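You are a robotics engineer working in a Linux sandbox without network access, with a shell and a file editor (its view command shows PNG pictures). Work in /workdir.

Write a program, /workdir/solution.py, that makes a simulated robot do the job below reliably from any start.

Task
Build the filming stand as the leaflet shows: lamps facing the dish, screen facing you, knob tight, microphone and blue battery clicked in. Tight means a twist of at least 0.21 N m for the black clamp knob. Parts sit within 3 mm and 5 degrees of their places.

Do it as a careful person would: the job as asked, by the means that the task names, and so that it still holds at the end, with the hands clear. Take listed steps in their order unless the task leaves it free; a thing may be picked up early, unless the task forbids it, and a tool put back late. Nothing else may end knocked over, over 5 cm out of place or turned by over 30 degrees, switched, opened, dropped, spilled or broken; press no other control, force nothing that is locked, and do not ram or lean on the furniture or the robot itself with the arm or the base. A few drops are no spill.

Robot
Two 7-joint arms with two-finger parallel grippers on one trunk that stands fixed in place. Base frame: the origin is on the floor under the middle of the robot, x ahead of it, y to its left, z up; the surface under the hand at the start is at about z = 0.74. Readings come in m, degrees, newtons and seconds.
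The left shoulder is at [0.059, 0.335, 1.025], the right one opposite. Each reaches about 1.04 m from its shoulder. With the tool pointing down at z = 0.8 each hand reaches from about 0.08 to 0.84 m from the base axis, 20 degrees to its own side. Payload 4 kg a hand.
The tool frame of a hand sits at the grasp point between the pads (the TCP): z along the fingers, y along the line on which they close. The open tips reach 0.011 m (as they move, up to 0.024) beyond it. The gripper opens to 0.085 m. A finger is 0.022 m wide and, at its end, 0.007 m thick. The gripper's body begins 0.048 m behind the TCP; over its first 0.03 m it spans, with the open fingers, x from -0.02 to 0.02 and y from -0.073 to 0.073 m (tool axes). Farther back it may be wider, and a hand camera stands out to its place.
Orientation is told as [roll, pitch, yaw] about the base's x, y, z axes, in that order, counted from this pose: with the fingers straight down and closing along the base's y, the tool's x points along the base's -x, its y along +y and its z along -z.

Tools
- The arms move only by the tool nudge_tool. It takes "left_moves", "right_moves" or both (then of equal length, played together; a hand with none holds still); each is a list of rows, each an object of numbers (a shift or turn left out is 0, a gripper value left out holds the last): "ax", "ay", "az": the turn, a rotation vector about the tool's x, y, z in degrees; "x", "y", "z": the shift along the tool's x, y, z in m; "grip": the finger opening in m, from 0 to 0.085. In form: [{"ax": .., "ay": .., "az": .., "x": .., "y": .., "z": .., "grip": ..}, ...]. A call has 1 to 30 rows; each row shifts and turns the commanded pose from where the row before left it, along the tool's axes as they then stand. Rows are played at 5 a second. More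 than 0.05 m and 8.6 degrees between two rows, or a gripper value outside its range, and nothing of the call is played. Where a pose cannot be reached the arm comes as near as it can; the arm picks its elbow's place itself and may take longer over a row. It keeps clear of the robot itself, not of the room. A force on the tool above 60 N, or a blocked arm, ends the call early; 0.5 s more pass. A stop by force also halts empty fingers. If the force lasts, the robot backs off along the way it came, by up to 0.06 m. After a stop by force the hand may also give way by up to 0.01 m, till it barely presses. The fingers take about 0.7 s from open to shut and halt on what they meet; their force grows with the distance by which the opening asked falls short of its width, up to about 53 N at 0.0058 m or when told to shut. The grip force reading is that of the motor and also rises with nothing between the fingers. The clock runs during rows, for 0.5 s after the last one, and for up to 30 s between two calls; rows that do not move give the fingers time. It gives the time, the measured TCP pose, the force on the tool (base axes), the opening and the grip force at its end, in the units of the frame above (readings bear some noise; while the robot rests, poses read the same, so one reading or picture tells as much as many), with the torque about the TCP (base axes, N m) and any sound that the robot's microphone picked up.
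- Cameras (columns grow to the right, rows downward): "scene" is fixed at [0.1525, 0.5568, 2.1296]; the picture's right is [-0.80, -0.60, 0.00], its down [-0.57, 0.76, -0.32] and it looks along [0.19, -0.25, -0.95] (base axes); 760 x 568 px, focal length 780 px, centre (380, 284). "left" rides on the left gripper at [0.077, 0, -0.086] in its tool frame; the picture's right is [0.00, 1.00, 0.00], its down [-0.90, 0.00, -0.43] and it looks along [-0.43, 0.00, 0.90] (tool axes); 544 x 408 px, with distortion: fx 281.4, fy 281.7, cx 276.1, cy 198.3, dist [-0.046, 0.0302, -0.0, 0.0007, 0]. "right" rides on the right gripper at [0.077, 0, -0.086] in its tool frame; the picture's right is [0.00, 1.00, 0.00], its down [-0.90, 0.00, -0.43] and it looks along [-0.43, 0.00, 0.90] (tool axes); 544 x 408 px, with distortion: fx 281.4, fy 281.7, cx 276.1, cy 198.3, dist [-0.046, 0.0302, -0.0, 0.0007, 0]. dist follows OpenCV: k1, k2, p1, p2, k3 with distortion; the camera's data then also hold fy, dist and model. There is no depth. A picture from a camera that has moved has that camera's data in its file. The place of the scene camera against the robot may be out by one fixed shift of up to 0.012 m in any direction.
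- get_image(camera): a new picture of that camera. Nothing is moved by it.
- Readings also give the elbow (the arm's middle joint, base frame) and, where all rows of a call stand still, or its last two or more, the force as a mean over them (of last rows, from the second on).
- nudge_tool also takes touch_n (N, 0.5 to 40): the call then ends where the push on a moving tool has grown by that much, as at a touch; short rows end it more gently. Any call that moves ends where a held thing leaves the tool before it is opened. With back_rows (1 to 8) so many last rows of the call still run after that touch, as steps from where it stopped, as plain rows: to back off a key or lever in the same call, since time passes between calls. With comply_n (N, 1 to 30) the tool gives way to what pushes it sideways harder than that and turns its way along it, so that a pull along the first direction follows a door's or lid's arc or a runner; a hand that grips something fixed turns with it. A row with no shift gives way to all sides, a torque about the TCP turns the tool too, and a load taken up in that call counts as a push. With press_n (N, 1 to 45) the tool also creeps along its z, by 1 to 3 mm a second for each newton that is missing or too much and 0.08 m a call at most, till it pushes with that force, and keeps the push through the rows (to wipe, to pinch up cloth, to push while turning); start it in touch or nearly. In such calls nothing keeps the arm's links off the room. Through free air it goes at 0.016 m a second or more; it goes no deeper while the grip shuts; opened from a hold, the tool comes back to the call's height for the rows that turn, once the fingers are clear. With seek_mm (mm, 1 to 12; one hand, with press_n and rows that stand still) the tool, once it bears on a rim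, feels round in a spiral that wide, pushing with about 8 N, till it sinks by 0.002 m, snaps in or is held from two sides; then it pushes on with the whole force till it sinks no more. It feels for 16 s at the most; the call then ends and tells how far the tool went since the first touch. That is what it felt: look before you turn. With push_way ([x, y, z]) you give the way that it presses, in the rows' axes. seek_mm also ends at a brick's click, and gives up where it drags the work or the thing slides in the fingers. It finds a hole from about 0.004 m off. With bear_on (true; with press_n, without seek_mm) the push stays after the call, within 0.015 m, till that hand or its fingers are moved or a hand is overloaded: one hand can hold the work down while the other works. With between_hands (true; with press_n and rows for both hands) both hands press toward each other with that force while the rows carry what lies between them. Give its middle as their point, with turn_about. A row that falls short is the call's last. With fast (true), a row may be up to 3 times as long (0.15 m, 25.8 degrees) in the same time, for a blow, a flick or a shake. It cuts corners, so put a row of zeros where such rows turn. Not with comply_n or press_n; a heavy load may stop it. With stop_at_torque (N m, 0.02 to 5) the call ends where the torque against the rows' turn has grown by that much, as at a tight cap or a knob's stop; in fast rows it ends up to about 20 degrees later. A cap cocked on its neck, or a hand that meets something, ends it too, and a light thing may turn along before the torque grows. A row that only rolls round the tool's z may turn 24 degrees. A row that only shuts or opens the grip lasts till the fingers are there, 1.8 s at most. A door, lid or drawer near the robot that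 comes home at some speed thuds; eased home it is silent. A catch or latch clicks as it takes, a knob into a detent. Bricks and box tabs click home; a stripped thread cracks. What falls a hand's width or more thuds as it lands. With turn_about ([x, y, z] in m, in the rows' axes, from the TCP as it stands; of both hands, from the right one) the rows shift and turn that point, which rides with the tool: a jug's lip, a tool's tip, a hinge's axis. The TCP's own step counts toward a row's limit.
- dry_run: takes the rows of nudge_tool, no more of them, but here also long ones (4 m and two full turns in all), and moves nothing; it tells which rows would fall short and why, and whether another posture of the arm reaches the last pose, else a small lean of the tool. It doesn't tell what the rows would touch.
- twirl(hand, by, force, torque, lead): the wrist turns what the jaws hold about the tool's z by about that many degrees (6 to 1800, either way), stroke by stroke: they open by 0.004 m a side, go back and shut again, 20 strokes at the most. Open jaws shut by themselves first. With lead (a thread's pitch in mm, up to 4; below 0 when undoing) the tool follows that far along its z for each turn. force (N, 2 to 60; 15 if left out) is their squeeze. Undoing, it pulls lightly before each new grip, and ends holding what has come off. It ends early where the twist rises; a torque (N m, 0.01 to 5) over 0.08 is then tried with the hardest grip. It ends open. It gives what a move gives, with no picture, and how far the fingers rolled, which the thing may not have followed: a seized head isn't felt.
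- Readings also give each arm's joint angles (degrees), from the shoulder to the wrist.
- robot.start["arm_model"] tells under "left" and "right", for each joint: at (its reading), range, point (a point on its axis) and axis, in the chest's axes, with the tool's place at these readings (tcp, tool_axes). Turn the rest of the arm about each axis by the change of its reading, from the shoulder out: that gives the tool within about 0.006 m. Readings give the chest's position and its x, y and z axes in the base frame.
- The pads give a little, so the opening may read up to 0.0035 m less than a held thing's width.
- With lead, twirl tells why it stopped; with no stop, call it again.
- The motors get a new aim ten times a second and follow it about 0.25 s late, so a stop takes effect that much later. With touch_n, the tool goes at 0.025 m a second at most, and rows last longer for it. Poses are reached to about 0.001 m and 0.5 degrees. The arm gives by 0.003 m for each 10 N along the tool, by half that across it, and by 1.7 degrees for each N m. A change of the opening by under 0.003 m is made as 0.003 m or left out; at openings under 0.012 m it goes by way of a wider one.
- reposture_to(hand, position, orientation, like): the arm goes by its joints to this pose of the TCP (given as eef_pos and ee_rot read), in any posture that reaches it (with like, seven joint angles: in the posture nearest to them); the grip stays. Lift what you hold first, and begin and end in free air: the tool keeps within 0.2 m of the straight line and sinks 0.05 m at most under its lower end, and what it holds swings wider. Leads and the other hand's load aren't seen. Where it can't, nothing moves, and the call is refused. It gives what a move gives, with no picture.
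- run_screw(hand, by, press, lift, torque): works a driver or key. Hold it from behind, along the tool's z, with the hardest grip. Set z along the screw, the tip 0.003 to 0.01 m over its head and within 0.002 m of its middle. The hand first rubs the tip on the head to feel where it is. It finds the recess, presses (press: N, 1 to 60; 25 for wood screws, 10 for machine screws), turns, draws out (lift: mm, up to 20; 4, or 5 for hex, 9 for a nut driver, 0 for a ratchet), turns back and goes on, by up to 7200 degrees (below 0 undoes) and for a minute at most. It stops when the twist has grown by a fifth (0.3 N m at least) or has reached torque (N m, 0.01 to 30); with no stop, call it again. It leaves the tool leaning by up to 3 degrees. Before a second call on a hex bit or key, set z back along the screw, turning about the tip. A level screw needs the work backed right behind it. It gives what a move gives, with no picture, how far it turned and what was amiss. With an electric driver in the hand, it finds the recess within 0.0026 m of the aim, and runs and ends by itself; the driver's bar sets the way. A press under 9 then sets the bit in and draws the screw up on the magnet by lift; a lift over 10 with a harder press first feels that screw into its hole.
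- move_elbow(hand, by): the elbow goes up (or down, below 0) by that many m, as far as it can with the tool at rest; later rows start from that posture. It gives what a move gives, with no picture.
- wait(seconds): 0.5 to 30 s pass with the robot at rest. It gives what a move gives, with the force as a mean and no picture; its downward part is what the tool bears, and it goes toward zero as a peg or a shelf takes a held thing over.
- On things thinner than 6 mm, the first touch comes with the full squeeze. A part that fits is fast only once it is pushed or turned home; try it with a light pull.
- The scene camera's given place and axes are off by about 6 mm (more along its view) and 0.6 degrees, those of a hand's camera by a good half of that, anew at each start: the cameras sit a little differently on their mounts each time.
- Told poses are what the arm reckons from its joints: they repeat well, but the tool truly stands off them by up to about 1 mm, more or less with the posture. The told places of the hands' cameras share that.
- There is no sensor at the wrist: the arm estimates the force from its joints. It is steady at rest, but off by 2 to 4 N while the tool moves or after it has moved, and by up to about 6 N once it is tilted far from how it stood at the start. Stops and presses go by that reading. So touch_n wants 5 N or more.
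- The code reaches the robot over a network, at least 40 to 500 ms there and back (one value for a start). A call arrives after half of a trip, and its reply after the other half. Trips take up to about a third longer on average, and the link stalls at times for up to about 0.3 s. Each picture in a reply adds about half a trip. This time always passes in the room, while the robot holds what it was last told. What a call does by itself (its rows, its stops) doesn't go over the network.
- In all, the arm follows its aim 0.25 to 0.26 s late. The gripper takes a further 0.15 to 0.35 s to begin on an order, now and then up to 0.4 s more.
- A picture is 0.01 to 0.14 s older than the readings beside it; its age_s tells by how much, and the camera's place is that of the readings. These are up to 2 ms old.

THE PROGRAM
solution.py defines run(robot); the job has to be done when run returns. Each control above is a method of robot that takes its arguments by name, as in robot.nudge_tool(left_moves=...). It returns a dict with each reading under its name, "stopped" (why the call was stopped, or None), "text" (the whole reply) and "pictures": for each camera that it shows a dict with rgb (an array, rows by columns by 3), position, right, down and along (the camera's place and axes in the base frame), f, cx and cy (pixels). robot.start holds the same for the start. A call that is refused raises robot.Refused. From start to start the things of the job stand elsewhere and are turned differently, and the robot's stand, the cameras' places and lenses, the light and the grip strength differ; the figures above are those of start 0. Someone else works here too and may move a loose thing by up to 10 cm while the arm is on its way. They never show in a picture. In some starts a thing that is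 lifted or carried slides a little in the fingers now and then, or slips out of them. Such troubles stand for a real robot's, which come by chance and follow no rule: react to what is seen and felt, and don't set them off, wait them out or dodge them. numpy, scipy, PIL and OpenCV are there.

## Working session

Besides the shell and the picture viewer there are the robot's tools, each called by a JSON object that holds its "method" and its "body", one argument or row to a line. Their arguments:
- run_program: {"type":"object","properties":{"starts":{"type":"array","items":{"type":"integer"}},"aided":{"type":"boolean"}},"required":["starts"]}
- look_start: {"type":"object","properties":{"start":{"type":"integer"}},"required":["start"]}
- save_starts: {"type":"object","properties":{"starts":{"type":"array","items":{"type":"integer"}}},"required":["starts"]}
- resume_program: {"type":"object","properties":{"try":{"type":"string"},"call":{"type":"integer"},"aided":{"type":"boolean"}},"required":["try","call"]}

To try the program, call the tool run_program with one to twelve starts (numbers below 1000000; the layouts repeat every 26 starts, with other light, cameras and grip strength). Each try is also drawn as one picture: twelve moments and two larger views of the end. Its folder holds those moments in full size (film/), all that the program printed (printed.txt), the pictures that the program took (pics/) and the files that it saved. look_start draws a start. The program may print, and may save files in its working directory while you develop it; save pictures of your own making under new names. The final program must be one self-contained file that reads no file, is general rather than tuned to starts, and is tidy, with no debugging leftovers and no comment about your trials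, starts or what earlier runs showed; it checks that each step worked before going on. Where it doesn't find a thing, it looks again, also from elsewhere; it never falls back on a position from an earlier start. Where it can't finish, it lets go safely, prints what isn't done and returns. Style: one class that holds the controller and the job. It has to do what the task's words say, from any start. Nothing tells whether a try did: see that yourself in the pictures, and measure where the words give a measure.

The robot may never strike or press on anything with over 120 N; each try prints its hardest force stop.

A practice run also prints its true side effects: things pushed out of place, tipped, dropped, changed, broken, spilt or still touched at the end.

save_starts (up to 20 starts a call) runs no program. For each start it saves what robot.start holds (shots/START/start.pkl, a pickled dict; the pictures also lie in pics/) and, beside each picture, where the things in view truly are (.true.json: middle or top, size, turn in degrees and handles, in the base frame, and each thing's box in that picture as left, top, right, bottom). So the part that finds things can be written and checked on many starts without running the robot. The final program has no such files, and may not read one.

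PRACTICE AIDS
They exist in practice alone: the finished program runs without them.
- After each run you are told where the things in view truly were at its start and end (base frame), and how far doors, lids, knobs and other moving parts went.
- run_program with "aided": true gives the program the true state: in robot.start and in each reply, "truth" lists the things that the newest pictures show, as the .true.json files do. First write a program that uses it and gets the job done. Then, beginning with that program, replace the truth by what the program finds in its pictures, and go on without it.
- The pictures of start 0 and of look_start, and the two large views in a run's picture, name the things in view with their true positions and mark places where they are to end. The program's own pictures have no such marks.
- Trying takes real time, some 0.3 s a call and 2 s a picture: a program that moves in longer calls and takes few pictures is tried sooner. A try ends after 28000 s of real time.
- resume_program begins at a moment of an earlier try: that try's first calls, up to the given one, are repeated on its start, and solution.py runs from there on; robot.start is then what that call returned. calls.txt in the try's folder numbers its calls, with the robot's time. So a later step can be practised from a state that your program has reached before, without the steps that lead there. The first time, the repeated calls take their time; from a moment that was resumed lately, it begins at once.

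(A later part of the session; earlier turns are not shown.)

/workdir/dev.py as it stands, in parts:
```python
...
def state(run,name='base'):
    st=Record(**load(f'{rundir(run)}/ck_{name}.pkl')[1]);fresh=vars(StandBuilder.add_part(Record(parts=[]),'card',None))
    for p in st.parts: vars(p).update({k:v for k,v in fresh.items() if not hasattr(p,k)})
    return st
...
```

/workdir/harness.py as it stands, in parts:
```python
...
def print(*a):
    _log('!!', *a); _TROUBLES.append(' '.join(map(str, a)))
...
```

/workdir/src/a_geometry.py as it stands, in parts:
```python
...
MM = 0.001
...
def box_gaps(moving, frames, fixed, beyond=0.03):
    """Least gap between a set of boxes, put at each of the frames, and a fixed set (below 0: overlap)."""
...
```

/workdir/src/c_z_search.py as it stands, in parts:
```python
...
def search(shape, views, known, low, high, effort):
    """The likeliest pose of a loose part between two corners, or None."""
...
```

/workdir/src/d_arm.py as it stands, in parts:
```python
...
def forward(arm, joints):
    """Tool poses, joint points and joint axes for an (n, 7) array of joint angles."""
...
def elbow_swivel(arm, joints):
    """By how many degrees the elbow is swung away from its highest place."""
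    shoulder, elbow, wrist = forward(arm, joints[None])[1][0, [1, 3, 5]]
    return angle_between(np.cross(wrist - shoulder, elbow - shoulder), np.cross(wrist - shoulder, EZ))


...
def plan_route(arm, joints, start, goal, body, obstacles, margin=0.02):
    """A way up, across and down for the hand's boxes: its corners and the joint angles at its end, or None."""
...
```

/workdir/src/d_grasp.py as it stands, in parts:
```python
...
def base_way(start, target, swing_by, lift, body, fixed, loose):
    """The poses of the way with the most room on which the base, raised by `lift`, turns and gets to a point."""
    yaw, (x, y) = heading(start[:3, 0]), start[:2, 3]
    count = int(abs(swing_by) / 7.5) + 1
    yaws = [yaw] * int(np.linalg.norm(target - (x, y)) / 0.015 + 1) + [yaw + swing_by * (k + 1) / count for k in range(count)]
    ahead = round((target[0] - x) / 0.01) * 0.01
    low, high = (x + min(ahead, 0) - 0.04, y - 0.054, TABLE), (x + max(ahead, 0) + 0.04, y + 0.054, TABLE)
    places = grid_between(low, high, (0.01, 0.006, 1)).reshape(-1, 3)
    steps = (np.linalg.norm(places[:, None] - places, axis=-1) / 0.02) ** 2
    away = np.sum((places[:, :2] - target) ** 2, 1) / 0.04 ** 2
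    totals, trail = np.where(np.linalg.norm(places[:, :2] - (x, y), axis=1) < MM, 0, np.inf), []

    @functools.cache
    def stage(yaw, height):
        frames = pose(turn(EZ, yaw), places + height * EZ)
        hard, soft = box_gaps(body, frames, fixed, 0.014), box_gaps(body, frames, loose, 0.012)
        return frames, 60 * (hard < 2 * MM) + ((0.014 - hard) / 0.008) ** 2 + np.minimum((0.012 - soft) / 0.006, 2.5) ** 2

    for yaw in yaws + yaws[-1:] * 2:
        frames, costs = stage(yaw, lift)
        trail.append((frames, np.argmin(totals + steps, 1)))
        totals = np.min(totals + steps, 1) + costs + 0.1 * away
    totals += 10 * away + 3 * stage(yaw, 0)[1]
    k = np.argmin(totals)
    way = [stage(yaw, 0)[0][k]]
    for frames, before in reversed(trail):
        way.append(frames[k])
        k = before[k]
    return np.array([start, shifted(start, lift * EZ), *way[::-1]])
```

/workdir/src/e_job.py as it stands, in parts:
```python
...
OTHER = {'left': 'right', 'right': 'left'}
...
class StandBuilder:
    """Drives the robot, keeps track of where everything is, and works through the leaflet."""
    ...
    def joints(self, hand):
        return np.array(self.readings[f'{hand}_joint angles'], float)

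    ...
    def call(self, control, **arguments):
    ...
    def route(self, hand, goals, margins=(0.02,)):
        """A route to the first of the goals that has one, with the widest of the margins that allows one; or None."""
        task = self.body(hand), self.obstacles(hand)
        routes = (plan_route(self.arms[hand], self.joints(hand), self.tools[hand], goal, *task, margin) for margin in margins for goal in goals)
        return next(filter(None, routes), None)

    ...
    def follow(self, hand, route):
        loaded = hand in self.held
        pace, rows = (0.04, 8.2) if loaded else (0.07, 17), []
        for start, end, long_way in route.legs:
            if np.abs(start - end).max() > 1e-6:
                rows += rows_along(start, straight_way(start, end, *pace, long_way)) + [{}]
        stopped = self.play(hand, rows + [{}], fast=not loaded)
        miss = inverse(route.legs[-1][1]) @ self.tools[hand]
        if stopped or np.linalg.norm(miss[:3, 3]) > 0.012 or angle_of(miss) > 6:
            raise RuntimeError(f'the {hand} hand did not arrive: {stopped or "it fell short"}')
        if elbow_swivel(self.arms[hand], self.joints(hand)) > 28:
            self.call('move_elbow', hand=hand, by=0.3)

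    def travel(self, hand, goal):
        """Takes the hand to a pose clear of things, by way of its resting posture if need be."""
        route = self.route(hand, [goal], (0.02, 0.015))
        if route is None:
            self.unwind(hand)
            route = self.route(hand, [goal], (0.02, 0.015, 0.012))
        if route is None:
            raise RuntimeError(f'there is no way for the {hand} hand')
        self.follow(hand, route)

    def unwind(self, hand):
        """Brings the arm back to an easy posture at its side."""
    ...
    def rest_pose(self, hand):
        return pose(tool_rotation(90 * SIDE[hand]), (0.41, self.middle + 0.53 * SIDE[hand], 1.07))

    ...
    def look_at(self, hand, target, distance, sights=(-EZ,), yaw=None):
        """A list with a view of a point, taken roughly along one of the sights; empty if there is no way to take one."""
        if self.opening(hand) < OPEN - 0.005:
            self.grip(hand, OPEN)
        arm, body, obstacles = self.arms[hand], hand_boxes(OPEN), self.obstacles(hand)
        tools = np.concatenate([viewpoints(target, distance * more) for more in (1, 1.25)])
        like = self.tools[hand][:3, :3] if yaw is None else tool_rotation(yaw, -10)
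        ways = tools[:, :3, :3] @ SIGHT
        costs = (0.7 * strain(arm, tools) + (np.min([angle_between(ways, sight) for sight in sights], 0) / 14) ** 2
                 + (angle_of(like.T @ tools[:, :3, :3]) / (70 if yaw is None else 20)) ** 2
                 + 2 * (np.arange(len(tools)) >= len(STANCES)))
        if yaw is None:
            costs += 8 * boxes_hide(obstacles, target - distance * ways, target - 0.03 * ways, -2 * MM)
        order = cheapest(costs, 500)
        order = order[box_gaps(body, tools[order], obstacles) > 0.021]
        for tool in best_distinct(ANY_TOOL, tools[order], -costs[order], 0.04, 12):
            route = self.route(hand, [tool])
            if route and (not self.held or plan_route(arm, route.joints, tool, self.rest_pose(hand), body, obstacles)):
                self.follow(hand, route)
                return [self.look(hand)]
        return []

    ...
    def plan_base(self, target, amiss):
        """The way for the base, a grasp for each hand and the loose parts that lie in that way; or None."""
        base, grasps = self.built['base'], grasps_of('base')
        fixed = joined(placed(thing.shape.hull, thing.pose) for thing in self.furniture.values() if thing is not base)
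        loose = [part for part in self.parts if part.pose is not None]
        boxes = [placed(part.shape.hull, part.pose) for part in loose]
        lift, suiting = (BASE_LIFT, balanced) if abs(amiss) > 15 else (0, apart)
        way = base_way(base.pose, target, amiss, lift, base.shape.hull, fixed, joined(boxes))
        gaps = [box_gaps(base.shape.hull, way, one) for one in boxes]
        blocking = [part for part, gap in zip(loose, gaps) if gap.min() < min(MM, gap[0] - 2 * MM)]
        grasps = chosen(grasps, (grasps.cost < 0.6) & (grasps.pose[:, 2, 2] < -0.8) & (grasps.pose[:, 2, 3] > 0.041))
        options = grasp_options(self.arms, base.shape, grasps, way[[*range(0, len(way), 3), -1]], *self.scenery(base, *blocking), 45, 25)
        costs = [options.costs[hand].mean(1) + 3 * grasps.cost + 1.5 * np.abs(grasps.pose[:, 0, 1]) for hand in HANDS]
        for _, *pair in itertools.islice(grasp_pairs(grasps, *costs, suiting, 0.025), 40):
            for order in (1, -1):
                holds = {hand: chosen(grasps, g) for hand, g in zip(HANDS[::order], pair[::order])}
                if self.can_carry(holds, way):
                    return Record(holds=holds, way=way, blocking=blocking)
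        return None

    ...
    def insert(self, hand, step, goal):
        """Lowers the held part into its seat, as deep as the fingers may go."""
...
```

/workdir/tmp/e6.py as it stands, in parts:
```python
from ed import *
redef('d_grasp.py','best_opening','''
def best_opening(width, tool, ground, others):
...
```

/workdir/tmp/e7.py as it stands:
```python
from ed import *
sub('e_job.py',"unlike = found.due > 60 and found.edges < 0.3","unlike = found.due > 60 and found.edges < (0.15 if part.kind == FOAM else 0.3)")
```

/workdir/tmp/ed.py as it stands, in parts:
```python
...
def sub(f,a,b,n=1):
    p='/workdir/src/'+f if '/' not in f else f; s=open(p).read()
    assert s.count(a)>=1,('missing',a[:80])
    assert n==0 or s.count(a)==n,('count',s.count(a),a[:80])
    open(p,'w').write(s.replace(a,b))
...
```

```bash
cd /workdir && cat src/d_arm.py
```

```text
# ---------------------------------------------------------------------------------------------
# The hand's shape and the arm's kinematics.
# ---------------------------------------------------------------------------------------------

OPEN = 0.085
DOWN = np.diag([-1.0, 1.0, -1.0])
MOUNT = pose(np.stack([EY, turn(EY, -25.5) @ -EX, turn(EY, -25.5) @ EZ], 1), (0.077, 0, -0.086))


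def tip_reach(opening):
    """How far the fingertips stand beyond the TCP at an opening."""
    return 0.011 - 0.044 + np.sqrt(0.0575 ** 2 - (np.asarray(opening) / 2 - 0.0055) ** 2)


def bar(start, end, width, thickness):
    """A box between two points of the tool's y-z plane (millimetres)."""
    start, end = np.array([0, *start]) * MM, np.array([0, *end]) * MM
    return pose(swing(EZ, unit(end - start)), (start + end) / 2), np.array([width * MM, thickness * MM, np.linalg.norm(end - start)]) / 2


def finger_boxes(opening):
    """The two finger ends in the tool frame."""
    gap, tip = opening / MM / 2, tip_reach(opening) / MM
    pads = [block(22, 7, tip - 37.5, tip, 0, side * (gap + 3.5)) for side in (-1, 1)]
    backs = [block(17, 7, tip - 40, tip - 6, 0, side * (gap + 10)) for side in (-1, 1)]
    return box_set([as_box(b) for b in pads + backs])


def link_boxes(opening):
    """The fingers' links and the palm in the tool frame."""
    gap, tip = opening / MM / 2, tip_reach(opening) / MM
    crank = [np.interp(gap, (0, 20, 42.5), values) for values in ((58, 64, 66), (-66, -80, -96))]
    boxes = [as_box(block(38, 44, -70, -48)), as_box(block(38, 88, -100, -66))]
    for side in np.array([(-1, 1), (1, 1)]):
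        boxes += [bar(side * (gap + 8, tip - 41), side * (13, -84), 38, 13),
                  bar(side * (gap + 6, tip - 42), side * (gap + 33, tip - 51), 28, 14),
                  bar(side * (gap + 28, tip - 48), side * crank, 22, 14)]
    return box_set(boxes)


WRIST = box_set([as_box(block(76, 76, -160, -97)), as_box(block(88, 88, -355, -160)), as_box(block(22, 34, -124, -81, -44)),
                 as_box(block(36, 96, -180, -143, 50)), as_box(block(36, 10, -128, -102, 54)),
                 (MOUNT @ at(z=-14), np.array([14, 14, 14]) * MM)])


def hand_boxes(opening):
    return joined([finger_boxes(opening), link_boxes(opening), WRIST])


def make_arm(model, chest):
    """The joints of an arm in the base frame, from the robot's own description of it."""
    return Record(zero=np.array(model['at']), limits=np.array(model['range']).T,
                  points=apply(chest, model['point']), axes=unit(model['axis']) @ chest[:3, :3].T,
                  tool=chest @ pose(Rotation.from_matrix(np.transpose(model['tool_axes'])).as_matrix(), model['tcp']))


def forward(arm, joints):
    """Tool poses, joint points and joint axes for an (n, 7) array of joint angles."""
    steps = turn(arm.axes, joints - arm.zero)
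    r, p = np.eye(3), np.zeros((len(joints), 3))
    points, axes = [], []
    for k in range(7):
        points.append(r @ arm.points[k] + p)
        r = r @ steps[:, k]
        axes.append(r @ arm.axes[k])
        p = points[-1] - r @ arm.points[k]
    return pose(r, p) @ arm.tool, np.stack(points, 1), np.stack(axes, 1)


def joint_step(arm, joints, wanted):
    """The smallest change of the joints toward a tool pose, and what was amiss before it."""
    (now,), (points,), (axes,) = forward(arm, joints[None])
    error = np.r_[wanted[:3, 3] - now[:3, 3], rotation_vector(wanted[:3, :3] @ now[:3, :3].T)]
    jacobian = np.hstack([np.cross(axes, now[:3, 3] - points), axes]).T
    step = jacobian.T @ np.linalg.solve(jacobian @ jacobian.T + 1e-4 * np.eye(6), error)
    return joints + np.degrees(step), np.abs(error).max()


def followed(arm, joints, poses):
    """The joint angles that the arm would take along the poses, or None if it would fall short."""
    track = [joints]
    low = np.minimum(arm.limits[0] + (5, 5, 5, 14, 5, 3, 5), joints - 0.5)
    high = np.maximum(arm.limits[1] - (5, 5, 5, 3, 5, 3, 5), joints + 0.5)
    for t in poses:
        for _ in range(4):
            joints, amiss = joint_step(arm, joints, t)
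            if amiss < 0.004:
                break
        if amiss > 0.004 or (joints < low).any() or (joints > high).any() or np.abs(joints - track[-1]).max() > 45:
            return None
        track.append(joints)
    return np.array(track[1:])


def limb_frames(arm, joints):
    """Frames in the middle of the upper arm and the forearm, with z along them."""
    points = forward(arm, joints)[1]
    start, end = points[:, [1, 3]].reshape(-1, 3), points[:, [3, 5]].reshape(-1, 3)
    along = unit(end - start)
    across = unit(np.cross(along, (0.01, 0.02, 1)))
    return pose(np.stack([across, np.cross(along, across), along], -1), (start + end) / 2).reshape(-1, 2, 4, 4)


LIMBS = [box_set([as_box(block(100, 100, -length / 2, length / 2))]) for length in (500, 400)]


def limb_gap(arm, joints, obstacles):
    """How near the upper arm and the forearm come to the obstacles in any of these postures."""
    return min(box_gaps(limb, frames, obstacles).min() for limb, frames in zip(LIMBS, limb_frames(arm, joints).swapaxes(0, 1)))


def arm_boxes(arm, joints, tool, opening):
    return joined([placed(hand_boxes(opening), tool), *map(placed, LIMBS, limb_frames(arm, joints[None])[0])])


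def strain(arm, tools):
    """How awkward tool poses are for an arm with its elbow up: about 0 if easy, infinite if out of reach."""
    shoulder = arm.points[1]
    upper, fore, hand = np.linalg.norm(np.diff([*arm.points[[1, 3, 5]], arm.tool[:3, 3]], axis=0), axis=1)
    offset = tools[..., :3, 3] - hand * tools[..., :3, 2] - shoulder
    reach, way = np.linalg.norm(offset, axis=-1), unit(offset)
    along = (upper ** 2 - fore ** 2 + reach ** 2) / (2 * reach)
    elbow = along[..., None] * way + np.sqrt(np.maximum(upper ** 2 - along ** 2, 0))[..., None] * unit(EZ - way * way[..., 2:])
    bend = angle_between(offset - elbow, tools[..., :3, 2])
    cost = (np.maximum(reach - 0.66, 0) / 0.04) ** 2 + (np.maximum(0.36 - reach, 0) / 0.06) ** 2
    lean = np.degrees(np.arcsin(np.clip(np.sum(unit(offset * (1, 1, 0)) * elbow, -1) / upper, -1, 1)))
    forearm = ((offset - elbow)[..., None, :] @ tools[..., :3, :2])[..., 0, :]
    roll = np.abs(np.degrees(np.arctan2(forearm[..., 1], forearm[..., 0])))
    cost += (np.maximum(bend - 95, 0) / 12) ** 2 + (np.maximum(32 - bend, 0) / 12) ** 2
    cost += (np.maximum(15 - lean, 0) / 6) ** 2 + (np.maximum(roll - 152, 0) / 14) ** 2
    feasible = (reach < 0.72) & (reach > 0.27) & (bend < 112) & (lean > 0) & (offset[..., 0] > 0)
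    return np.where(feasible, cost, np.inf)


def elbow_swivel(arm, joints):
    """By how many degrees the elbow is swung away from its highest place."""
    shoulder, elbow, wrist = forward(arm, joints[None])[1][0, [1, 3, 5]]
    return angle_between(np.cross(wrist - shoulder, elbow - shoulder), np.cross(wrist - shoulder, EZ))


def straight_way(start, end, step=0.045, turn_step=8.2, long_way=False):
    """Tool poses on the straight way to `end`: z swings the short way round while the tool rolls about it."""
    tilt = swing(start[:3, 2], end[:3, 2])
    roll = heading(((tilt @ start[:3, :3]).T @ end[:3, :3])[:, 0])
    roll -= 360 * np.sign(roll) * long_way
    shift = end[:3, 3] - start[:3, 3]
    count = int(np.ceil(max(np.linalg.norm(shift) / step, np.hypot(angle_of(tilt), roll) / turn_step, 1e-6)))
    shares = np.arange(1, count + 1) / count
    tilts = Rotation.from_rotvec(shares[:, None] * rotation_vector(tilt)).as_matrix()
    return pose(tilts @ start[:3, :3] @ turn(EZ, shares * roll), start[:3, 3] + shares[:, None] * shift)


def rows_along(start, poses):
    """The rows for nudge_tool that take the tool through the poses."""
    steps = inverse(np.concatenate([start[None], poses[:-1]])) @ poses
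    values = np.hstack([steps[:, :3, 3], np.degrees(rotation_vector(steps[:, :3, :3]))])
    return [dict(zip(('x', 'y', 'z', 'ax', 'ay', 'az'), map(float, row))) for row in values]


LIFTS = sorted(itertools.product((0, 0.03, 0.07, 0.12, 0.17, 0.23), repeat=2), key=lambda pair: sum(pair) + 0.3 * max(pair))
SLANTS = [(0, 0), (0.3, 0), (0.6, 0), (1, 0), (0.5, -55), (0.5, 55)]  # of a lift: its share toward the shoulder, and how far that is swung


def plan_route(arm, joints, start, goal, body, obstacles, margin=0.02):
    """A way up, across and down for the hand's boxes: its corners and the joint angles at its end, or None."""
    def clear(poses, least):
        return box_gaps(body, poses, obstacles).min() >= least

    @functools.cache
    def corner(end, lift):
        foot = (start, goal)[end]
        inward = unit((arm.points[1] - foot[:3, 3]) * (1, 1, 0))
        shares, swings = np.transpose(SLANTS if lift else SLANTS[:1])
        tops = shifted(foot, lift * (EZ + shares[:, None] * (turn(EZ, swings) @ inward)))
        costs = (strain(arm, tops) if lift else 0) + 3 * shares + np.abs(swings) / 50
        costs[box_gaps(body, tops, obstacles) < margin] = np.inf
        least = min(box_gaps(body, foot, obstacles)[0] - 2 * MM, 6 * MM)
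        return next((top for top in tops[cheapest(costs)] if clear(straight_way(foot, top, 0.02), least)), None)

    for long_way in (False, True):
        misses = 0
        for rise, fall in LIFTS:
            up, over = corner(0, rise), corner(1, fall)
            if up is None or over is None or not clear(straight_way(up, over, 0.025, 8, long_way), margin - 3 * MM):
                continue
            legs = [(start, up, False), (up, over, long_way), (over, goal, False)]
            poses = np.concatenate([straight_way(a, b, 0.05, 15, far) for a, b, far in legs])
            track = followed(arm, joints, poses)
            if track is not None and limb_gap(arm, track, obstacles) > 2 * margin - 0.03:
                return Record(legs=legs, joints=track[-1])
            misses += 1
            if misses == 2:
                break
    return None


def joint_way(arm, joints, goal, body, obstacles):
    """Joint angles, a small step apart, on a clear way from one posture to another; or None."""
    span = np.abs(goal - joints).max()
    for spread in np.linspace(0.03 * span, 45, 40):
        shares = np.linspace(0, 1, 5 * int((span + 3 * spread) / 20 + 1) + 1)[1:, None]
        way = np.clip(joints + shares * (goal - joints) + 4 * shares * (1 - shares) * spread * CHANCE.normal(size=7), *arm.limits)
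        if min(box_gaps(body, forward(arm, way)[0], obstacles).min(), limb_gap(arm, way, obstacles)) > 0.012:
            return way[4::5]
    return None


def tool_rotation(yaw, pitch=0, roll=0):
    return turn(EZ, yaw) @ turn(EY, pitch) @ turn(EX, roll) @ DOWN


SIGHT = turn(EY, -12) @ EZ
STANCES = tool_rotation(*np.array(list(itertools.product(range(0, 360, 15), range(-55, 40, 15), (-25, -12, 0, 12, 25)))).T)


def viewpoints(target, distance):
    """Tool poses from which the hand's camera sees a point well clear of the fingers."""
    return pose(STANCES, target - STANCES @ (distance * SIGHT + MOUNT[:3, 3]))
```

```bash
cd /workdir && cp -r src tmp/src_038 && cat tmp/ed.py && cat build.py && cd tmp && cat > e1.py <<'E'
from ed import *
sub('d_grasp.py', """        return frames, 60 * (hard < 2 * MM) + ((0.014 - hard) / 0.008) ** 2 + np.minimum((0.012 - soft) / 0.006, 2.5) ** 2
""", """        costs = 60 * (hard < 2 * MM) + ((0.014 - hard) / 0.008) ** 2 + np.minimum((0.012 - soft) / 0.006, 2.5) ** 2
        return frames, costs + 3 * (height < lift) * (np.minimum(hard, soft) < LANDING_GAP)
""")
E
sed -n 1,202p ../src/d_grasp.py
```

```text
import re
def sub(f,a,b,n=1):
    p='/workdir/src/'+f if '/' not in f else f; s=open(p).read()
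    assert s.count(a)>=1,('missing',a[:80])
    assert n==0 or s.count(a)==n,('count',s.count(a),a[:80])
    open(p,'w').write(s.replace(a,b))
def redef(f,name,text):
    """replace a function/method by name (text includes its def line)"""
    p='/workdir/src/'+f; s=open(p).read()
    m=re.search(r'^( *)(@[^\n]*\n *)?def '+name+r'\(',s,re.M); assert m,name
    ind=len(m.group(1)); rest=s[m.end():]
    e=re.search(r'\n+(?= {0,%d}[^ \n)])'%ind,rest)
    end=m.end()+(e.start() if e else len(rest.rstrip('\n')))
    if not text: 
        open(p,'w').write(s[:m.start()].rstrip('\n')+s[end:]); return
    open(p,'w').write(s[:m.start()]+text.strip('\n')+s[end:])
"""python build.py [final] [resume=ck.pkl] [stop=name]"""
import glob,sys,re
text=''.join(open(f).read() for f in sorted(glob.glob('/workdir/src/*.py')))
o=dict(a.split('=') for a in sys.argv[1:] if '=' in a)
if 'final' not in sys.argv:
    r=o.get('resume'); r=r and '/workdir/'+r
    text+=f"\n\n_RESUME={r!r}\n_STOP={o.get('stop')!r}\n"+open('/workdir/harness.py').read()
    if r:
        name=r.split('ck_')[-1][:-4].replace('_',' ')
        print([l for l in open(r.rsplit('/',1)[0]+'/log.txt') if l.startswith('===== '+name+' after')])
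open('/workdir/solution.py','w').write(text);compile(text,'solution.py','exec');print(len(text.split('\n')),'lines')


# ---------------------------------------------------------------------------------------------
# Grasps: tool poses in a part's own frame, with the width across the jaws, how far to shut them and a cost.
# ---------------------------------------------------------------------------------------------

ANY_TOOL = Record(middle=np.zeros(3), radius=0.1, symmetries=np.eye(4)[None])  # to tell tool poses apart
STEP_BACK = at(z=-60)  # where a hand waits before it takes a part from the other
FOAM = 'windshield'  # gripped gently, as are the edges of thin parts
PLAY = 0.008  # the least by which the jaws are opened beyond a part's width


def gripping_faces(shape):
    """Opposite faces that the jaws can span: a frame with y across them, and the points where both are solid."""
    for t, half in zip(shape.handles.poses, shape.handles.halves):
        for a in np.nonzero(half < 0.0405)[0]:
            frame, size = t @ pose(np.roll(np.eye(3), a - 1, 0)), np.roll(half, 1 - a)
            counts = np.clip((size / 0.0008).astype(int), 3, 36)
            x, z = np.meshgrid(*[size[k] * ((np.arange(counts[k]) + 0.5) * 2 / counts[k] - 1) for k in (0, 2)])
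            points = np.stack([x.ravel(), 0 * x.ravel(), z.ravel()], 1)
            solid = np.all([boxes_hold(shape.solids, apply(frame, points + side * (size[1] - 0.5 * MM) * EY)) for side in (-1, 1)], 0)
            yield Record(frame=frame, width=2 * size[1], points=points[solid], area=4 * size[0] * size[2] / len(points),
                         band=0.010, least=2.8, beyond=0.003, edgewise=size[1] > 4.5 * size.min())
    if shape.folds == ROUND:
        radius, bottom, top = shape.drums[np.argmax(shape.drums[:, 0]), :3]
        points = grid_between((-2 * MM, 0, bottom + 0.5 * MM), (2 * MM, 0, top), (2 * MM, 1, MM)).reshape(-1, 3)
        for yaw in (0, 90):
            yield Record(frame=at(yaw=yaw), width=2 * radius, points=points, area=3.5 * MM ** 2,
                         band=0.009, least=4.4, beyond=0.009, edgewise=False)
        if top > 3 * radius:
            length, points = shape.corners[:, 2].max(), grid_between((-MM, 0, -MM), (MM, 0, MM), (MM, 1, MM)).reshape(-1, 3)
            yield Record(frame=pose(turn(EX, 90), length / 2 * EZ), width=length, points=points, area=6 * MM ** 2,
                         band=0.006, least=6, beyond=0.007, edgewise=True)


def face_grasps(face, middle):
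    """Rows of tool pose, cost and lever (from the pads' hold to the part's middle) for one pair of faces."""
    for pitch in range(0, 360, 15):
        r = turn(EY, pitch)
        across, along = face.points @ r[:, 0], face.points @ r[:, 2]
        step = max(0.005, np.ptp(across) / 10)
        count = int((np.ptp(across) / 2 + 0.0035) / step)
        for offset in (across.max() + across.min()) / 2 + step * np.arange(-count, count + 1):
            band = np.abs(across - offset) < face.band
            if not band.any():
                continue
            first, extent = along[band].min() - 0.7 * MM, np.ptp(along[band]) + 1.4 * MM
            for depth in np.array([face.least, 6, 8.3, 10.3, 13, 16, 20, 25, 31]) * MM:
                touched = band & (along < first + depth - MM)
                area = touched.sum() * face.area / MM ** 2
                if depth < extent + face.beyond and area > (20 if extent < 0.005 and face.edgewise else 45):
                    hold = face.points[touched].mean(0)
                    cost = 130 / area + 0.5 * ((hold @ r[:, 0] - offset) / 0.008) ** 2 + 3 * face.edgewise
                    for flip in (0, 180):
                        tool = face.frame @ pose(r @ turn(EZ, flip), r @ (offset, 0, first + depth - tip_reach(face.width)))
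                        yield tool, cost, (middle - apply(face.frame, hold)) @ tool[:3, :3]


@functools.cache
def grasps_of(kind):
    """Every way to hold a part in which the hand touches it with the pads alone."""
    shape, columns = SHAPES[kind], []
    for face in gripping_faces(shape):
        rows = list(face_grasps(face, shape.skin.mean(0))) if len(face.points) else []
        if rows:
            poses, costs, levers = map(np.array, zip(*rows))
            free = box_gaps(finger_boxes(face.width + 2 * MM), poses, shape.hull, MM) > 0
            free[free] = box_gaps(joined([link_boxes(face.width), WRIST]), poses[free], shape.hull, 0.006) > 0.005
            shut = face.width - 0.014 if kind == FOAM else face.width - 0.004 if face.edgewise else 0.0
            columns.append((poses[free], costs[free], levers[free], np.full(free.sum(), face.width), np.full(free.sum(), shut)))
    return Record(**dict(zip(('pose', 'cost', 'lever', 'width', 'shut'), map(np.concatenate, zip(*columns)))))


def chosen(grasps, which):
    """One grasp, or some, out of a set."""
    return Record(**{name: values[which] for name, values in vars(grasps).items()})


def crowding(widths, tools, ground, others):
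    """What it costs that the hand comes near to things at these tool poses; infinite where it would touch."""
    costs = np.full(len(tools), np.inf)
    for width in np.unique(widths):
        opening = min(width + PLAY, OPEN)
        fingers, body = joined([finger_boxes(width), finger_boxes(opening)]), joined([link_boxes(opening), WRIST])
        index = np.nonzero(widths == width)[0]
        index = index[box_gaps(fingers, tools[index], ground, 2 * MM) > 0.9 * MM]
        gaps = box_gaps(finger_boxes(opening), tools[index], others, 0.007)
        index, gaps = index[gaps > 1.5 * MM], gaps[gaps > 1.5 * MM]
        more = box_gaps(body, tools[index], joined([ground, others]), 0.014)
        costs[index] = np.where(more > 0.004, ((0.007 - gaps) / 0.004) ** 2 + ((0.014 - more) / 0.007) ** 2, np.inf)
    return costs


def is_screened(tools, points, others):
    """Whether something stands between the hand's camera, a little above each tool pose, and each point."""
    eyes, blocked = apply(tools, MOUNT[None, :3, 3])[:, 0] + 0.02 * EZ, np.zeros(len(tools), bool)
    for first in range(0, len(tools), 1000):
        part = slice(first, first + 1000)
        blocked[part] = boxes_hide(others, eyes[part], points[part] + 0.012 * EZ)
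    return blocked


def grasp_options(arms, shape, grasps, poses, ground, others, steepest, easy_tilt):
    """Tool poses for each grasp of a part at each pose, and for each hand what they cost."""
    tools = poses[None] @ grasps.pose[:, None]
    tilts = angle_between(tools[..., :3, 2], -EZ)
    levers = (tools[..., :2, :3] @ grasps.lever[:, None, :, None])[..., 0]
    shared = (tilts / easy_tilt) ** 2 + 0.5 * np.sum(levers ** 2, -1) / 0.04 ** 2
    costs, g_p = {}, np.nonzero(tilts < steepest)
    for hand, arm in arms.items():
        costs[hand] = np.full(tilts.shape, np.inf)
        beyond = np.maximum(-tools[..., 1, 3][g_p] * np.sign(arm.points[1, 1]) - 0.1, 0)
        costs[hand][g_p] = shared[g_p] + strain(arm, tools[g_p]) + (beyond / 0.1) ** 2
    g_p = np.nonzero(np.isfinite(np.min(list(costs.values()), 0)))
    near = crowding(grasps.width[g_p[0]], tools[g_p], ground, others)
    free = np.isfinite(near)
    near[free] += 1.5 * is_screened(tools[g_p][free], apply(poses, shape.middle[None])[g_p[1][free], 0], others)
    for hand in arms:
        costs[hand][g_p] += near
    return Record(tools=tools, costs=costs)


def best_opening(width, tool, ground, others):
    """The opening that leaves the fingers the most room: to the part, to its neighbours and to the plates' rims."""
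    openings = np.clip(width + np.array([0.022, 0.016, 0.012, PLAY]), 0.014, OPEN)
    about = joined([others, placed(ground, at(z=-4))])
    room = [min(box_gaps(hand_boxes(opening), tool, about)[0] + MM, (opening - width) / 2) for opening in openings]
    return float(openings[np.argmax(room)])


def are_alike(tools, tool, degrees=10):
    """Whether tool poses are so near to one that they are not worth trying after it."""
    between = inverse(tool) @ tools
    return (angle_of(between) < degrees) & (np.linalg.norm(between[..., :3, 3], axis=-1) < 0.0012 * degrees)


def opposed(first, second):
    """For two lists of tool poses, whether the hands come from different sides."""
    return first[:, :3, 2] @ second[:, :3, 2].T < 0.3


def apart(first, second):
    """For two lists of tool poses on the base, whether the hands have different sockets and lean away from each other."""
    between = first[:, None, :3, 3] - second[:, :3, 3]
    wrists = between - 0.25 * (first[:, None, :3, 2] - second[:, :3, 2])
    return (np.linalg.norm(between, axis=-1) > 0.1) & (np.linalg.norm(wrists, axis=-1) > 0.17)


def balanced(first, second):
    """The same, but only where the line between the hands passes near the base's middle, so that they can lift it."""
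    a, b = first[:, None, :3, 3] * (1, 1, 0), second[:, :3, 3] * (1, 1, 0)
    return apart(first, second) & (np.linalg.norm(np.cross(a, unit(b - a)), axis=-1) < 0.04)


def grasp_pairs(grasps, first, second, suiting, room):
    """Pairs of grasps, from two lists of costs, that two hands can have on a part with room between them; cheapest first."""
    a, b = cheapest(first, 500), cheapest(second, 500)
    i, j = np.nonzero(suiting(grasps.pose[a], grasps.pose[b]))
    order = np.argsort(first[a[i]] + second[b[j]])[:40000]
    a, b = a[i[order]], b[j[order]]
    between, gaps = inverse(grasps.pose[a]) @ grasps.pose[b], np.zeros(len(a))
    for widths in np.unique(np.c_[grasps.width[a], grasps.width[b]], axis=0):
        index = np.nonzero((grasps.width[a] == widths[0]) & (grasps.width[b] == widths[1]))[0]
        one, two = [joined([finger_boxes(width), finger_boxes(min(width + 0.014, OPEN))]) for width in widths]
        index = index[box_gaps(some(two, [0, 1, 4, 5]), between[index], some(one, [0, 1, 4, 5]), 0.005) > 0.004][:1500]
        one, two = [hand_boxes(min(width + 0.014, OPEN)) for width in widths]
        gaps[index] = box_gaps(two, between[index], one, room + 0.008)
    costs = np.where(gaps > room, first[a] + second[b] + ((room + 0.008 - gaps) / 0.006) ** 2, np.inf)
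    while np.isfinite(costs).any():
        k = np.argmin(costs)
        yield costs[k], a[k], b[k]
        alike = [are_alike(grasps.pose[side], grasps.pose[side[k]]) for side in (a, b)]
        costs[alike[0] & alike[1]] = np.inf


def loaded_hand(shape, grasp):
    return joined([hand_boxes(grasp.width), placed(shape.hull, inverse(grasp.pose))])


def cleared(body, tool, obstacles, least=0.03):
    """The lowest pose straight above a tool pose at which the body is well clear of the obstacles."""
    tools = shifted(tool, (least + np.arange(0, 0.2, 0.005))[:, None] * EZ)
    return tools[np.argmax(np.minimum(box_gaps(body, tools, obstacles), 0.0145))]


def meeting_poses(arms, grasps, shape, obstacles):
    """Poses of a part, low over the table, at which each hand comes to its grasp from its own side; the best first."""
    r = Rotation.random(1500, 0).as_matrix()
    points = grid_between((0.44, -0.12, 0.9), (0.56, 0.2, 1.11), (0.06, 0.1, 0.07)).reshape(-1, 1, 3)
    poses = pose(r, points - r @ shape.middle).reshape(-1, 4, 4)
    costs = 6 * (poses[:, 2, 3] - TABLE)
    for hand, arm in arms.items():
        tools = poses @ grasps[hand].pose
        costs += strain(arm, tools) + strain(arm, tools @ STEP_BACK)
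        costs += (angle_between(tools[:, :3, 2], (0.4, -np.sign(arm.points[1, 1]), -0.8)) / 30) ** 2
    poses = poses[cheapest(costs, 600)]
    for grasp in grasps.values():
        body = joined([loaded_hand(shape, grasp), placed(hand_boxes(OPEN), STEP_BACK)])
        poses = poses[box_gaps(body, poses @ grasp.pose, obstacles, 0.04) > 0.035]
    return best_distinct(Record(middle=shape.middle, radius=0.1, symmetries=np.eye(4)[None]), poses, -np.arange(len(poses)), 0.07, 6)
```

```bash
cd /workdir/tmp && cat > e1.py <<'E'
from ed import *
sub('d_grasp.py', """    totals += 10 * away + 3 * stage(yaw, 0)[1]
    k = np.argmin(totals)
    way = [stage(yaw, 0)[0][k]]
""", """    landings, costs = stage(yaw, 0)
    k = np.argmin(totals + 10 * away + 3 * costs + 15 * (lift > 0) * (box_gaps(body, landings, loose) < LANDING_GAP))
    way = [landings[k]]
""")
sub('d_grasp.py', """PLAY = 0.008  # the least by which the jaws are opened beyond a part's width
""", """PLAY = 0.008  # the least by which the jaws are opened beyond a part's width
LANDING_GAP = 0.006  # the least room between the base and a loose part where the base is set down
""")
sub('e_job.py', """        blocking = [part for part, gap in zip(loose, gaps) if gap.min() < min(MM, gap[0] - 2 * MM)]
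""", """        blocking = [part for part, gap in zip(loose, gaps) if gap.min() < min(MM, gap[0] - 2 * MM) or lift and gap[-1] < LANDING_GAP]
""")
sub('e_job.py', """        if elbow_swivel(self.arms[hand], self.joints(hand)) > 28:
            self.call('move_elbow', hand=hand, by=0.3)
""", """
    def raise_elbow(self, hand):
        if elbow_swivel(self.arms[hand], self.joints(hand)) > 28:
            self.call('move_elbow', hand=hand, by=0.3)
""")
sub('e_job.py', """            raise RuntimeError(f'there is no way for the {hand} hand')
        self.follow(hand, route)
""", """            raise RuntimeError(f'there is no way for the {hand} hand')
        self.follow(hand, route)
        self.raise_elbow(hand)
""")
sub('e_job.py', """            if route and (not self.held or plan_route(arm, route.joints, tool, self.rest_pose(hand), body, obstacles)):
                self.follow(hand, route)
""", """            if route and (not self.held or is_steady(arm, route.joints) and plan_route(arm, route.joints, tool, self.rest_pose(hand), body, obstacles)):
                self.follow(hand, route)
                self.raise_elbow(hand)
""")
E
cd .. ; grep -h -A2 "> look_across" runs/038*/log.txt | grep -c move_ ; grep -h "> look_across" runs/038*/log.txt | wc -l; python - <<'E'
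import glob,re
import numpy as np
rows=[]
for f in sorted(glob.glob('/workdir/runs/038*/log.txt')):
    L=open(f).read().split('\n')
    for i,l in enumerate(L):
        if '> look_across' in l:
            ind=len(l)-len(l.lstrip()); blk=[]
            for m in L[i+1:]:
                if len(m)-len(m.lstrip())<=ind: break
                blk.append(m)
            mv=[m for m in blk if 'fast' in m]
            if not mv: print(f[-16:-8],l.strip(),'NO VIEW'); continue
            k=blk.index(mv[0]); q=re.search(r'q=\[([^\]]*)\]',mv[0]).group(1)
            if 'move_' in blk[k+1] or abs(int(q.split()[5]))<20: print(f[-11:-8],l.strip()[14:],' '.join(q.split()),'|',' '.join(re.search(r'q=\[([^\]]*)\]',blk[k+1]).group(1).split()) if 'move_' in blk[k+1] else '', 'UNW' if any('unwind' in m for m in blk) else '')
E
```

```text
50
249
130 left reflector card 43 53 -40 83 84 66 55 | 58 46 -10 83 64 48 61 
130 left monitor 79 50 31 88 17 14 -28 |  
130 left left stalk 92 47 32 95 34 18 -53 |  
130 left right stalk 97 40 42 118 57 13 -85 |  
130 left left lamp 67 32 4 103 69 18 -60 |  
130 left right lamp 98 28 54 126 73 0 -76 |  
130 left left lamp battery 48 39 -47 87 80 66 53 | 61 33 -23 87 68 54 57 
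130 right camera -67 -29 -98 116 17 35 135 | -98 -12 -146 116 51 48 103 
132 left reflector card 92 47 40 105 30 15 -58 |  
132 left dish -5 54 -39 94 -20 33 66 | 10 47 -13 95 -51 43 89 
132 left monitor 91 58 51 86 -13 25 -20 | 72 49 13 85 50 34 -67 
132 left power bank 87 45 47 114 14 3 -35 | 69 38 20 114 86 19 -100 
132 left left stalk 94 45 37 103 32 12 -51 |  
132 left right stalk 99 38 44 126 77 11 -105 |  
132 right right lamp -70 -32 -109 132 -26 4 11 | -88 -21 -136 133 82 16 -94 
132 left microphone 87 38 54 87 -4 35 -10 | 61 31 7 86 42 42 -45 
132 right blue battery -53 -44 -82 122 3 27 112 | -74 -14 -131 122 62 50 54 
134 left monitor 96 43 48 121 60 5 -85 | 75 35 17 120 88 24 -108 
134 left power bank -79 -36 -114 122 7 17 101 | -102 -24 -149 123 59 29 51 UNW
134 right left lamp -49 -26 -111 123 33 37 109 | -65 -18 -135 123 49 45 93 
134 right right lamp -68 -34 -121 121 -1 8 -13 | -90 -24 -154 122 72 20 -82 
134 right camera -61 -30 -115 93 14 60 88 | -90 -19 -162 94 38 69 67 
136 left reflector card 90 44 50 121 -7 -2 -15 | 73 37 23 120 -80 -18 64 UNW
136 left monitor 87 50 48 103 -10 11 -14 | 64 42 11 102 72 26 -85 
136 left power bank -24 67 -53 66 6 61 120 | -5 56 -5 67 -40 69 148 
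136 left left stalk -11 60 -54 86 6 37 105 | 5 49 -19 87 -40 45 139 
136 left right stalk 42 47 -39 119 90 82 23 | 63 39 -9 120 83 61 25 
136 right right lamp 102 33 51 116 29 18 -51 |  UNW
136 right windshield 63 30 78 111 -94 63 -69 | 47 18 49 111 -88 45 -68 
139 left reflector card 91 48 50 113 -8 5 -16 | 69 39 16 112 83 23 -99 
139 left dish -14 56 -43 91 -12 39 64 | 4 48 -11 92 -47 50 91 
139 left monitor 86 53 46 94 -2 17 -23 | 73 47 22 94 48 23 -65 
139 left power bank 78 42 45 119 5 -5 -17 | 65 37 26 119 -65 -13 57 UNW
139 right power bank 76 41 42 119 -13 -5 1 |  
139 right power bank 77 42 43 119 -9 -6 -3 |  
139 left power bank 75 41 41 120 -28 -6 16 |  
139 left left stalk 93 43 43 112 34 1 -49 |  
139 left left lamp 87 32 33 109 43 14 -51 |  
139 right right diffuser -53 -37 -92 135 33 -6 96 | -54 -31 -98 135 -40 -7 169 UNW
139 right blue battery -86 -93 -29 125 -85 94 -149 | -86 -93 -29 125 -85 94 -149 UNW
141 left dish -7 59 -38 77 -12 56 74 | 8 53 -6 78 -40 65 93 
141 left monitor 91 54 50 96 -10 18 -19 | 76 46 23 95 49 24 -69 
141 left power bank 84 52 42 92 16 38 -62 | 64 46 7 91 50 50 -88 
141 left left stalk -2 48 -44 106 -18 12 45 | 23 39 -5 107 -75 33 92 
141 left left lamp 100 34 46 112 23 11 -35 |  
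141 right right diffuser -23 43 -44 89 -17 54 126 | -10 37 -21 90 -35 60 140 
141 right camera -53 -41 -85 130 -18 10 140 | -75 -14 -130 130 80 36 45 
141 left blue battery -61 -33 -90 114 -44 28 43 | -92 -11 -143 115 37 24 -32 
141 right blue battery -58 -38 -103 115 31 36 70 | -85 -20 -148 116 62 56 41 
143 left reflector card 93 47 50 114 -4 5 -21 | 71 39 15 114 83 24 -101 
143 left dish -20 64 -59 91 16 37 102 | 6 48 -7 92 -51 49 154 
143 left monitor 91 55 53 96 -22 18 -7 | 73 46 20 95 52 25 -70 
143 left left stalk 95 43 44 113 51 2 -67 | 81 38 21 113 90 16 -101 
143 left right stalk -33 48 -50 112 -17 25 65 | -4 36 -5 113 -62 45 105 
143 left left lamp 94 34 42 110 28 12 -38 |  
143 right right lamp -74 -35 -117 122 2 10 -21 | -104 -23 -160 123 74 26 -88 UNW
143 right blue battery -88 -94 -28 127 -86 94 -156 | -88 -94 -28 127 -86 94 -156 
145 left monitor 93 51 47 98 4 18 -34 | 72 44 10 97 62 32 -81 
145 right power bank 93 44 57 128 36 -9 -56 | 62 33 12 127 -70 -25 58 UNW
145 left left stalk 93 39 30 114 77 14 -95 |  
145 left left lamp 96 31 33 112 51 19 -64 |  
145 right right lamp -62 -37 -108 126 -13 12 -10 | -108 -19 -174 128 76 34 -96 UNW
145 right left lamp battery -53 -47 -86 137 -5 12 123 | -89 -16 -149 138 78 47 37 
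145 left microphone 69 20 29 106 20 18 -10 |  
145 right blue battery -49 -38 -95 116 22 39 86 | -82 -16 -150 116 59 60 51 
147 left monitor 92 49 50 108 -6 9 -20 | 72 40 18 107 72 23 -89 
147 left knob -29 32 -57 100 -9 32 87 | -15 24 -33 100 -34 37 108 
149 left reflector card 94 45 45 114 35 9 -62 | 74 39 15 113 78 26 -98 
149 left dish -16 50 -48 114 -23 11 61 | 14 39 -2 115 -79 38 108 
149 left monitor 93 54 52 95 -12 19 -18 | 73 45 15 94 56 29 -75 
149 left power bank 87 44 51 122 26 -4 -44 | 71 36 26 121 -74 -16 60 UNW
149 left power bank 85 42 46 122 -22 -4 5 | 70 36 24 122 -73 -16 60 UNW
149 right power bank 79 38 40 126 -33 -10 19 |  
149 left left stalk 96 42 40 112 57 7 -74 |  
149 left left lamp 103 37 50 110 9 13 -24 | 88 31 27 109 55 20 -65 
151 left reflector card 32 48 -49 102 84 75 35 | 50 38 -17 103 70 55 40 
151 left monitor 94 49 52 109 -18 10 -9 | 77 41 24 108 66 20 -85 
151 right power bank 71 36 32 126 -4 -15 6 |  
151 right left lamp battery -50 -33 -107 125 38 37 71 | -72 -20 -141 126 59 52 51 
151 left right lamp battery 38 36 -54 119 79 92 22 | 56 27 -27 120 73 75 27 
151 right blue battery -47 -42 -85 120 -1 23 119 | -88 -12 -156 121 69 51 53 
153 left reflector card 75 40 41 125 -14 -10 2 |  
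153 left monitor 77 46 43 108 -2 3 -13 | 64 41 23 108 81 14 -91 
153 right power bank 76 48 38 100 22 10 -39 |  
153 left left stalk -16 50 -44 102 -19 24 57 | 7 41 -7 103 -63 41 92 
153 right right lamp 97 40 51 104 8 22 -31 | 78 33 20 103 51 31 -68 
153 right left diffuser -32 54 -58 78 1 62 117 | -11 42 -12 79 -36 71 144 
153 right windshield 33 36 54 72 -74 82 -118 | 18 30 24 72 -58 70 -124 
153 left blue battery -67 -31 -104 116 36 19 90 | -96 -16 -150 117 73 38 59 
```

```bash
cd /workdir && cat > tmp/back.py <<'E'
import sys,re; sys.path.insert(0,'.')
from dev import *
tot=np.zeros(3,int)
for f in sorted(glob.glob('/workdir/runs/038*/log.txt')):
    run=f.split('/')[-2]; L=open(f).read().split('\n'); q={}; step=None; inside=False
    for i,l in enumerate(L):
        if l.startswith('====='): step=l[6:].split(' after')[0].replace(' ','_')
        m=re.search(r'#\d+ t=\d+ (\w+) ([lr]) .*q=\[([^\]]*)\]',l)
        if not m: continue
        hand={'l':'left','r':'right'}[m.group(2)]; new=np.array(m.group(3).split(),float)
        if m.group(1)=='move_' and any('> look_across' in x for x in L[i-3:i]) and 'fast' in L[i-1] and 'fast' not in L[i-2]:
            b=StandBuilder.__new__(StandBuilder); vars(b).update(vars(state(run,step))); res=[]
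            for mine in (q[hand],new):
                for h,j in ((hand,mine),(OTHER[hand],q[OTHER[hand]])):
                    b.readings[f'{h}_joint angles']=j; b.tools[h]=forward(b.arms[h],j[None])[0][0]; b.readings[f'{h}_width']=0.085 if h==hand else 0.02
                res.append(b.route(hand,[b.rest_pose(hand)],(0.02,0.015)) is not None)
            tot+=(1,*res)
            if not all(res): print(run,step,res)
        q[hand]=new
print(tot)
E
python tmp/back.py
```

```text
038_start134 power_bank [True, False]
038_start134 camera [False, True]
038_start136 reflector_card [True, False]
038_start139 right_diffuser [True, False]
038_start139 blue_battery [False, False]
038_start141 power_bank [False, True]
038_start143 right_lamp [True, False]
038_start143 blue_battery [False, False]
038_start145 power_bank [True, False]
038_start145 right_lamp [True, False]
038_start149 power_bank [True, False]
038_start149 power_bank [True, False]
[65 61 55]
```

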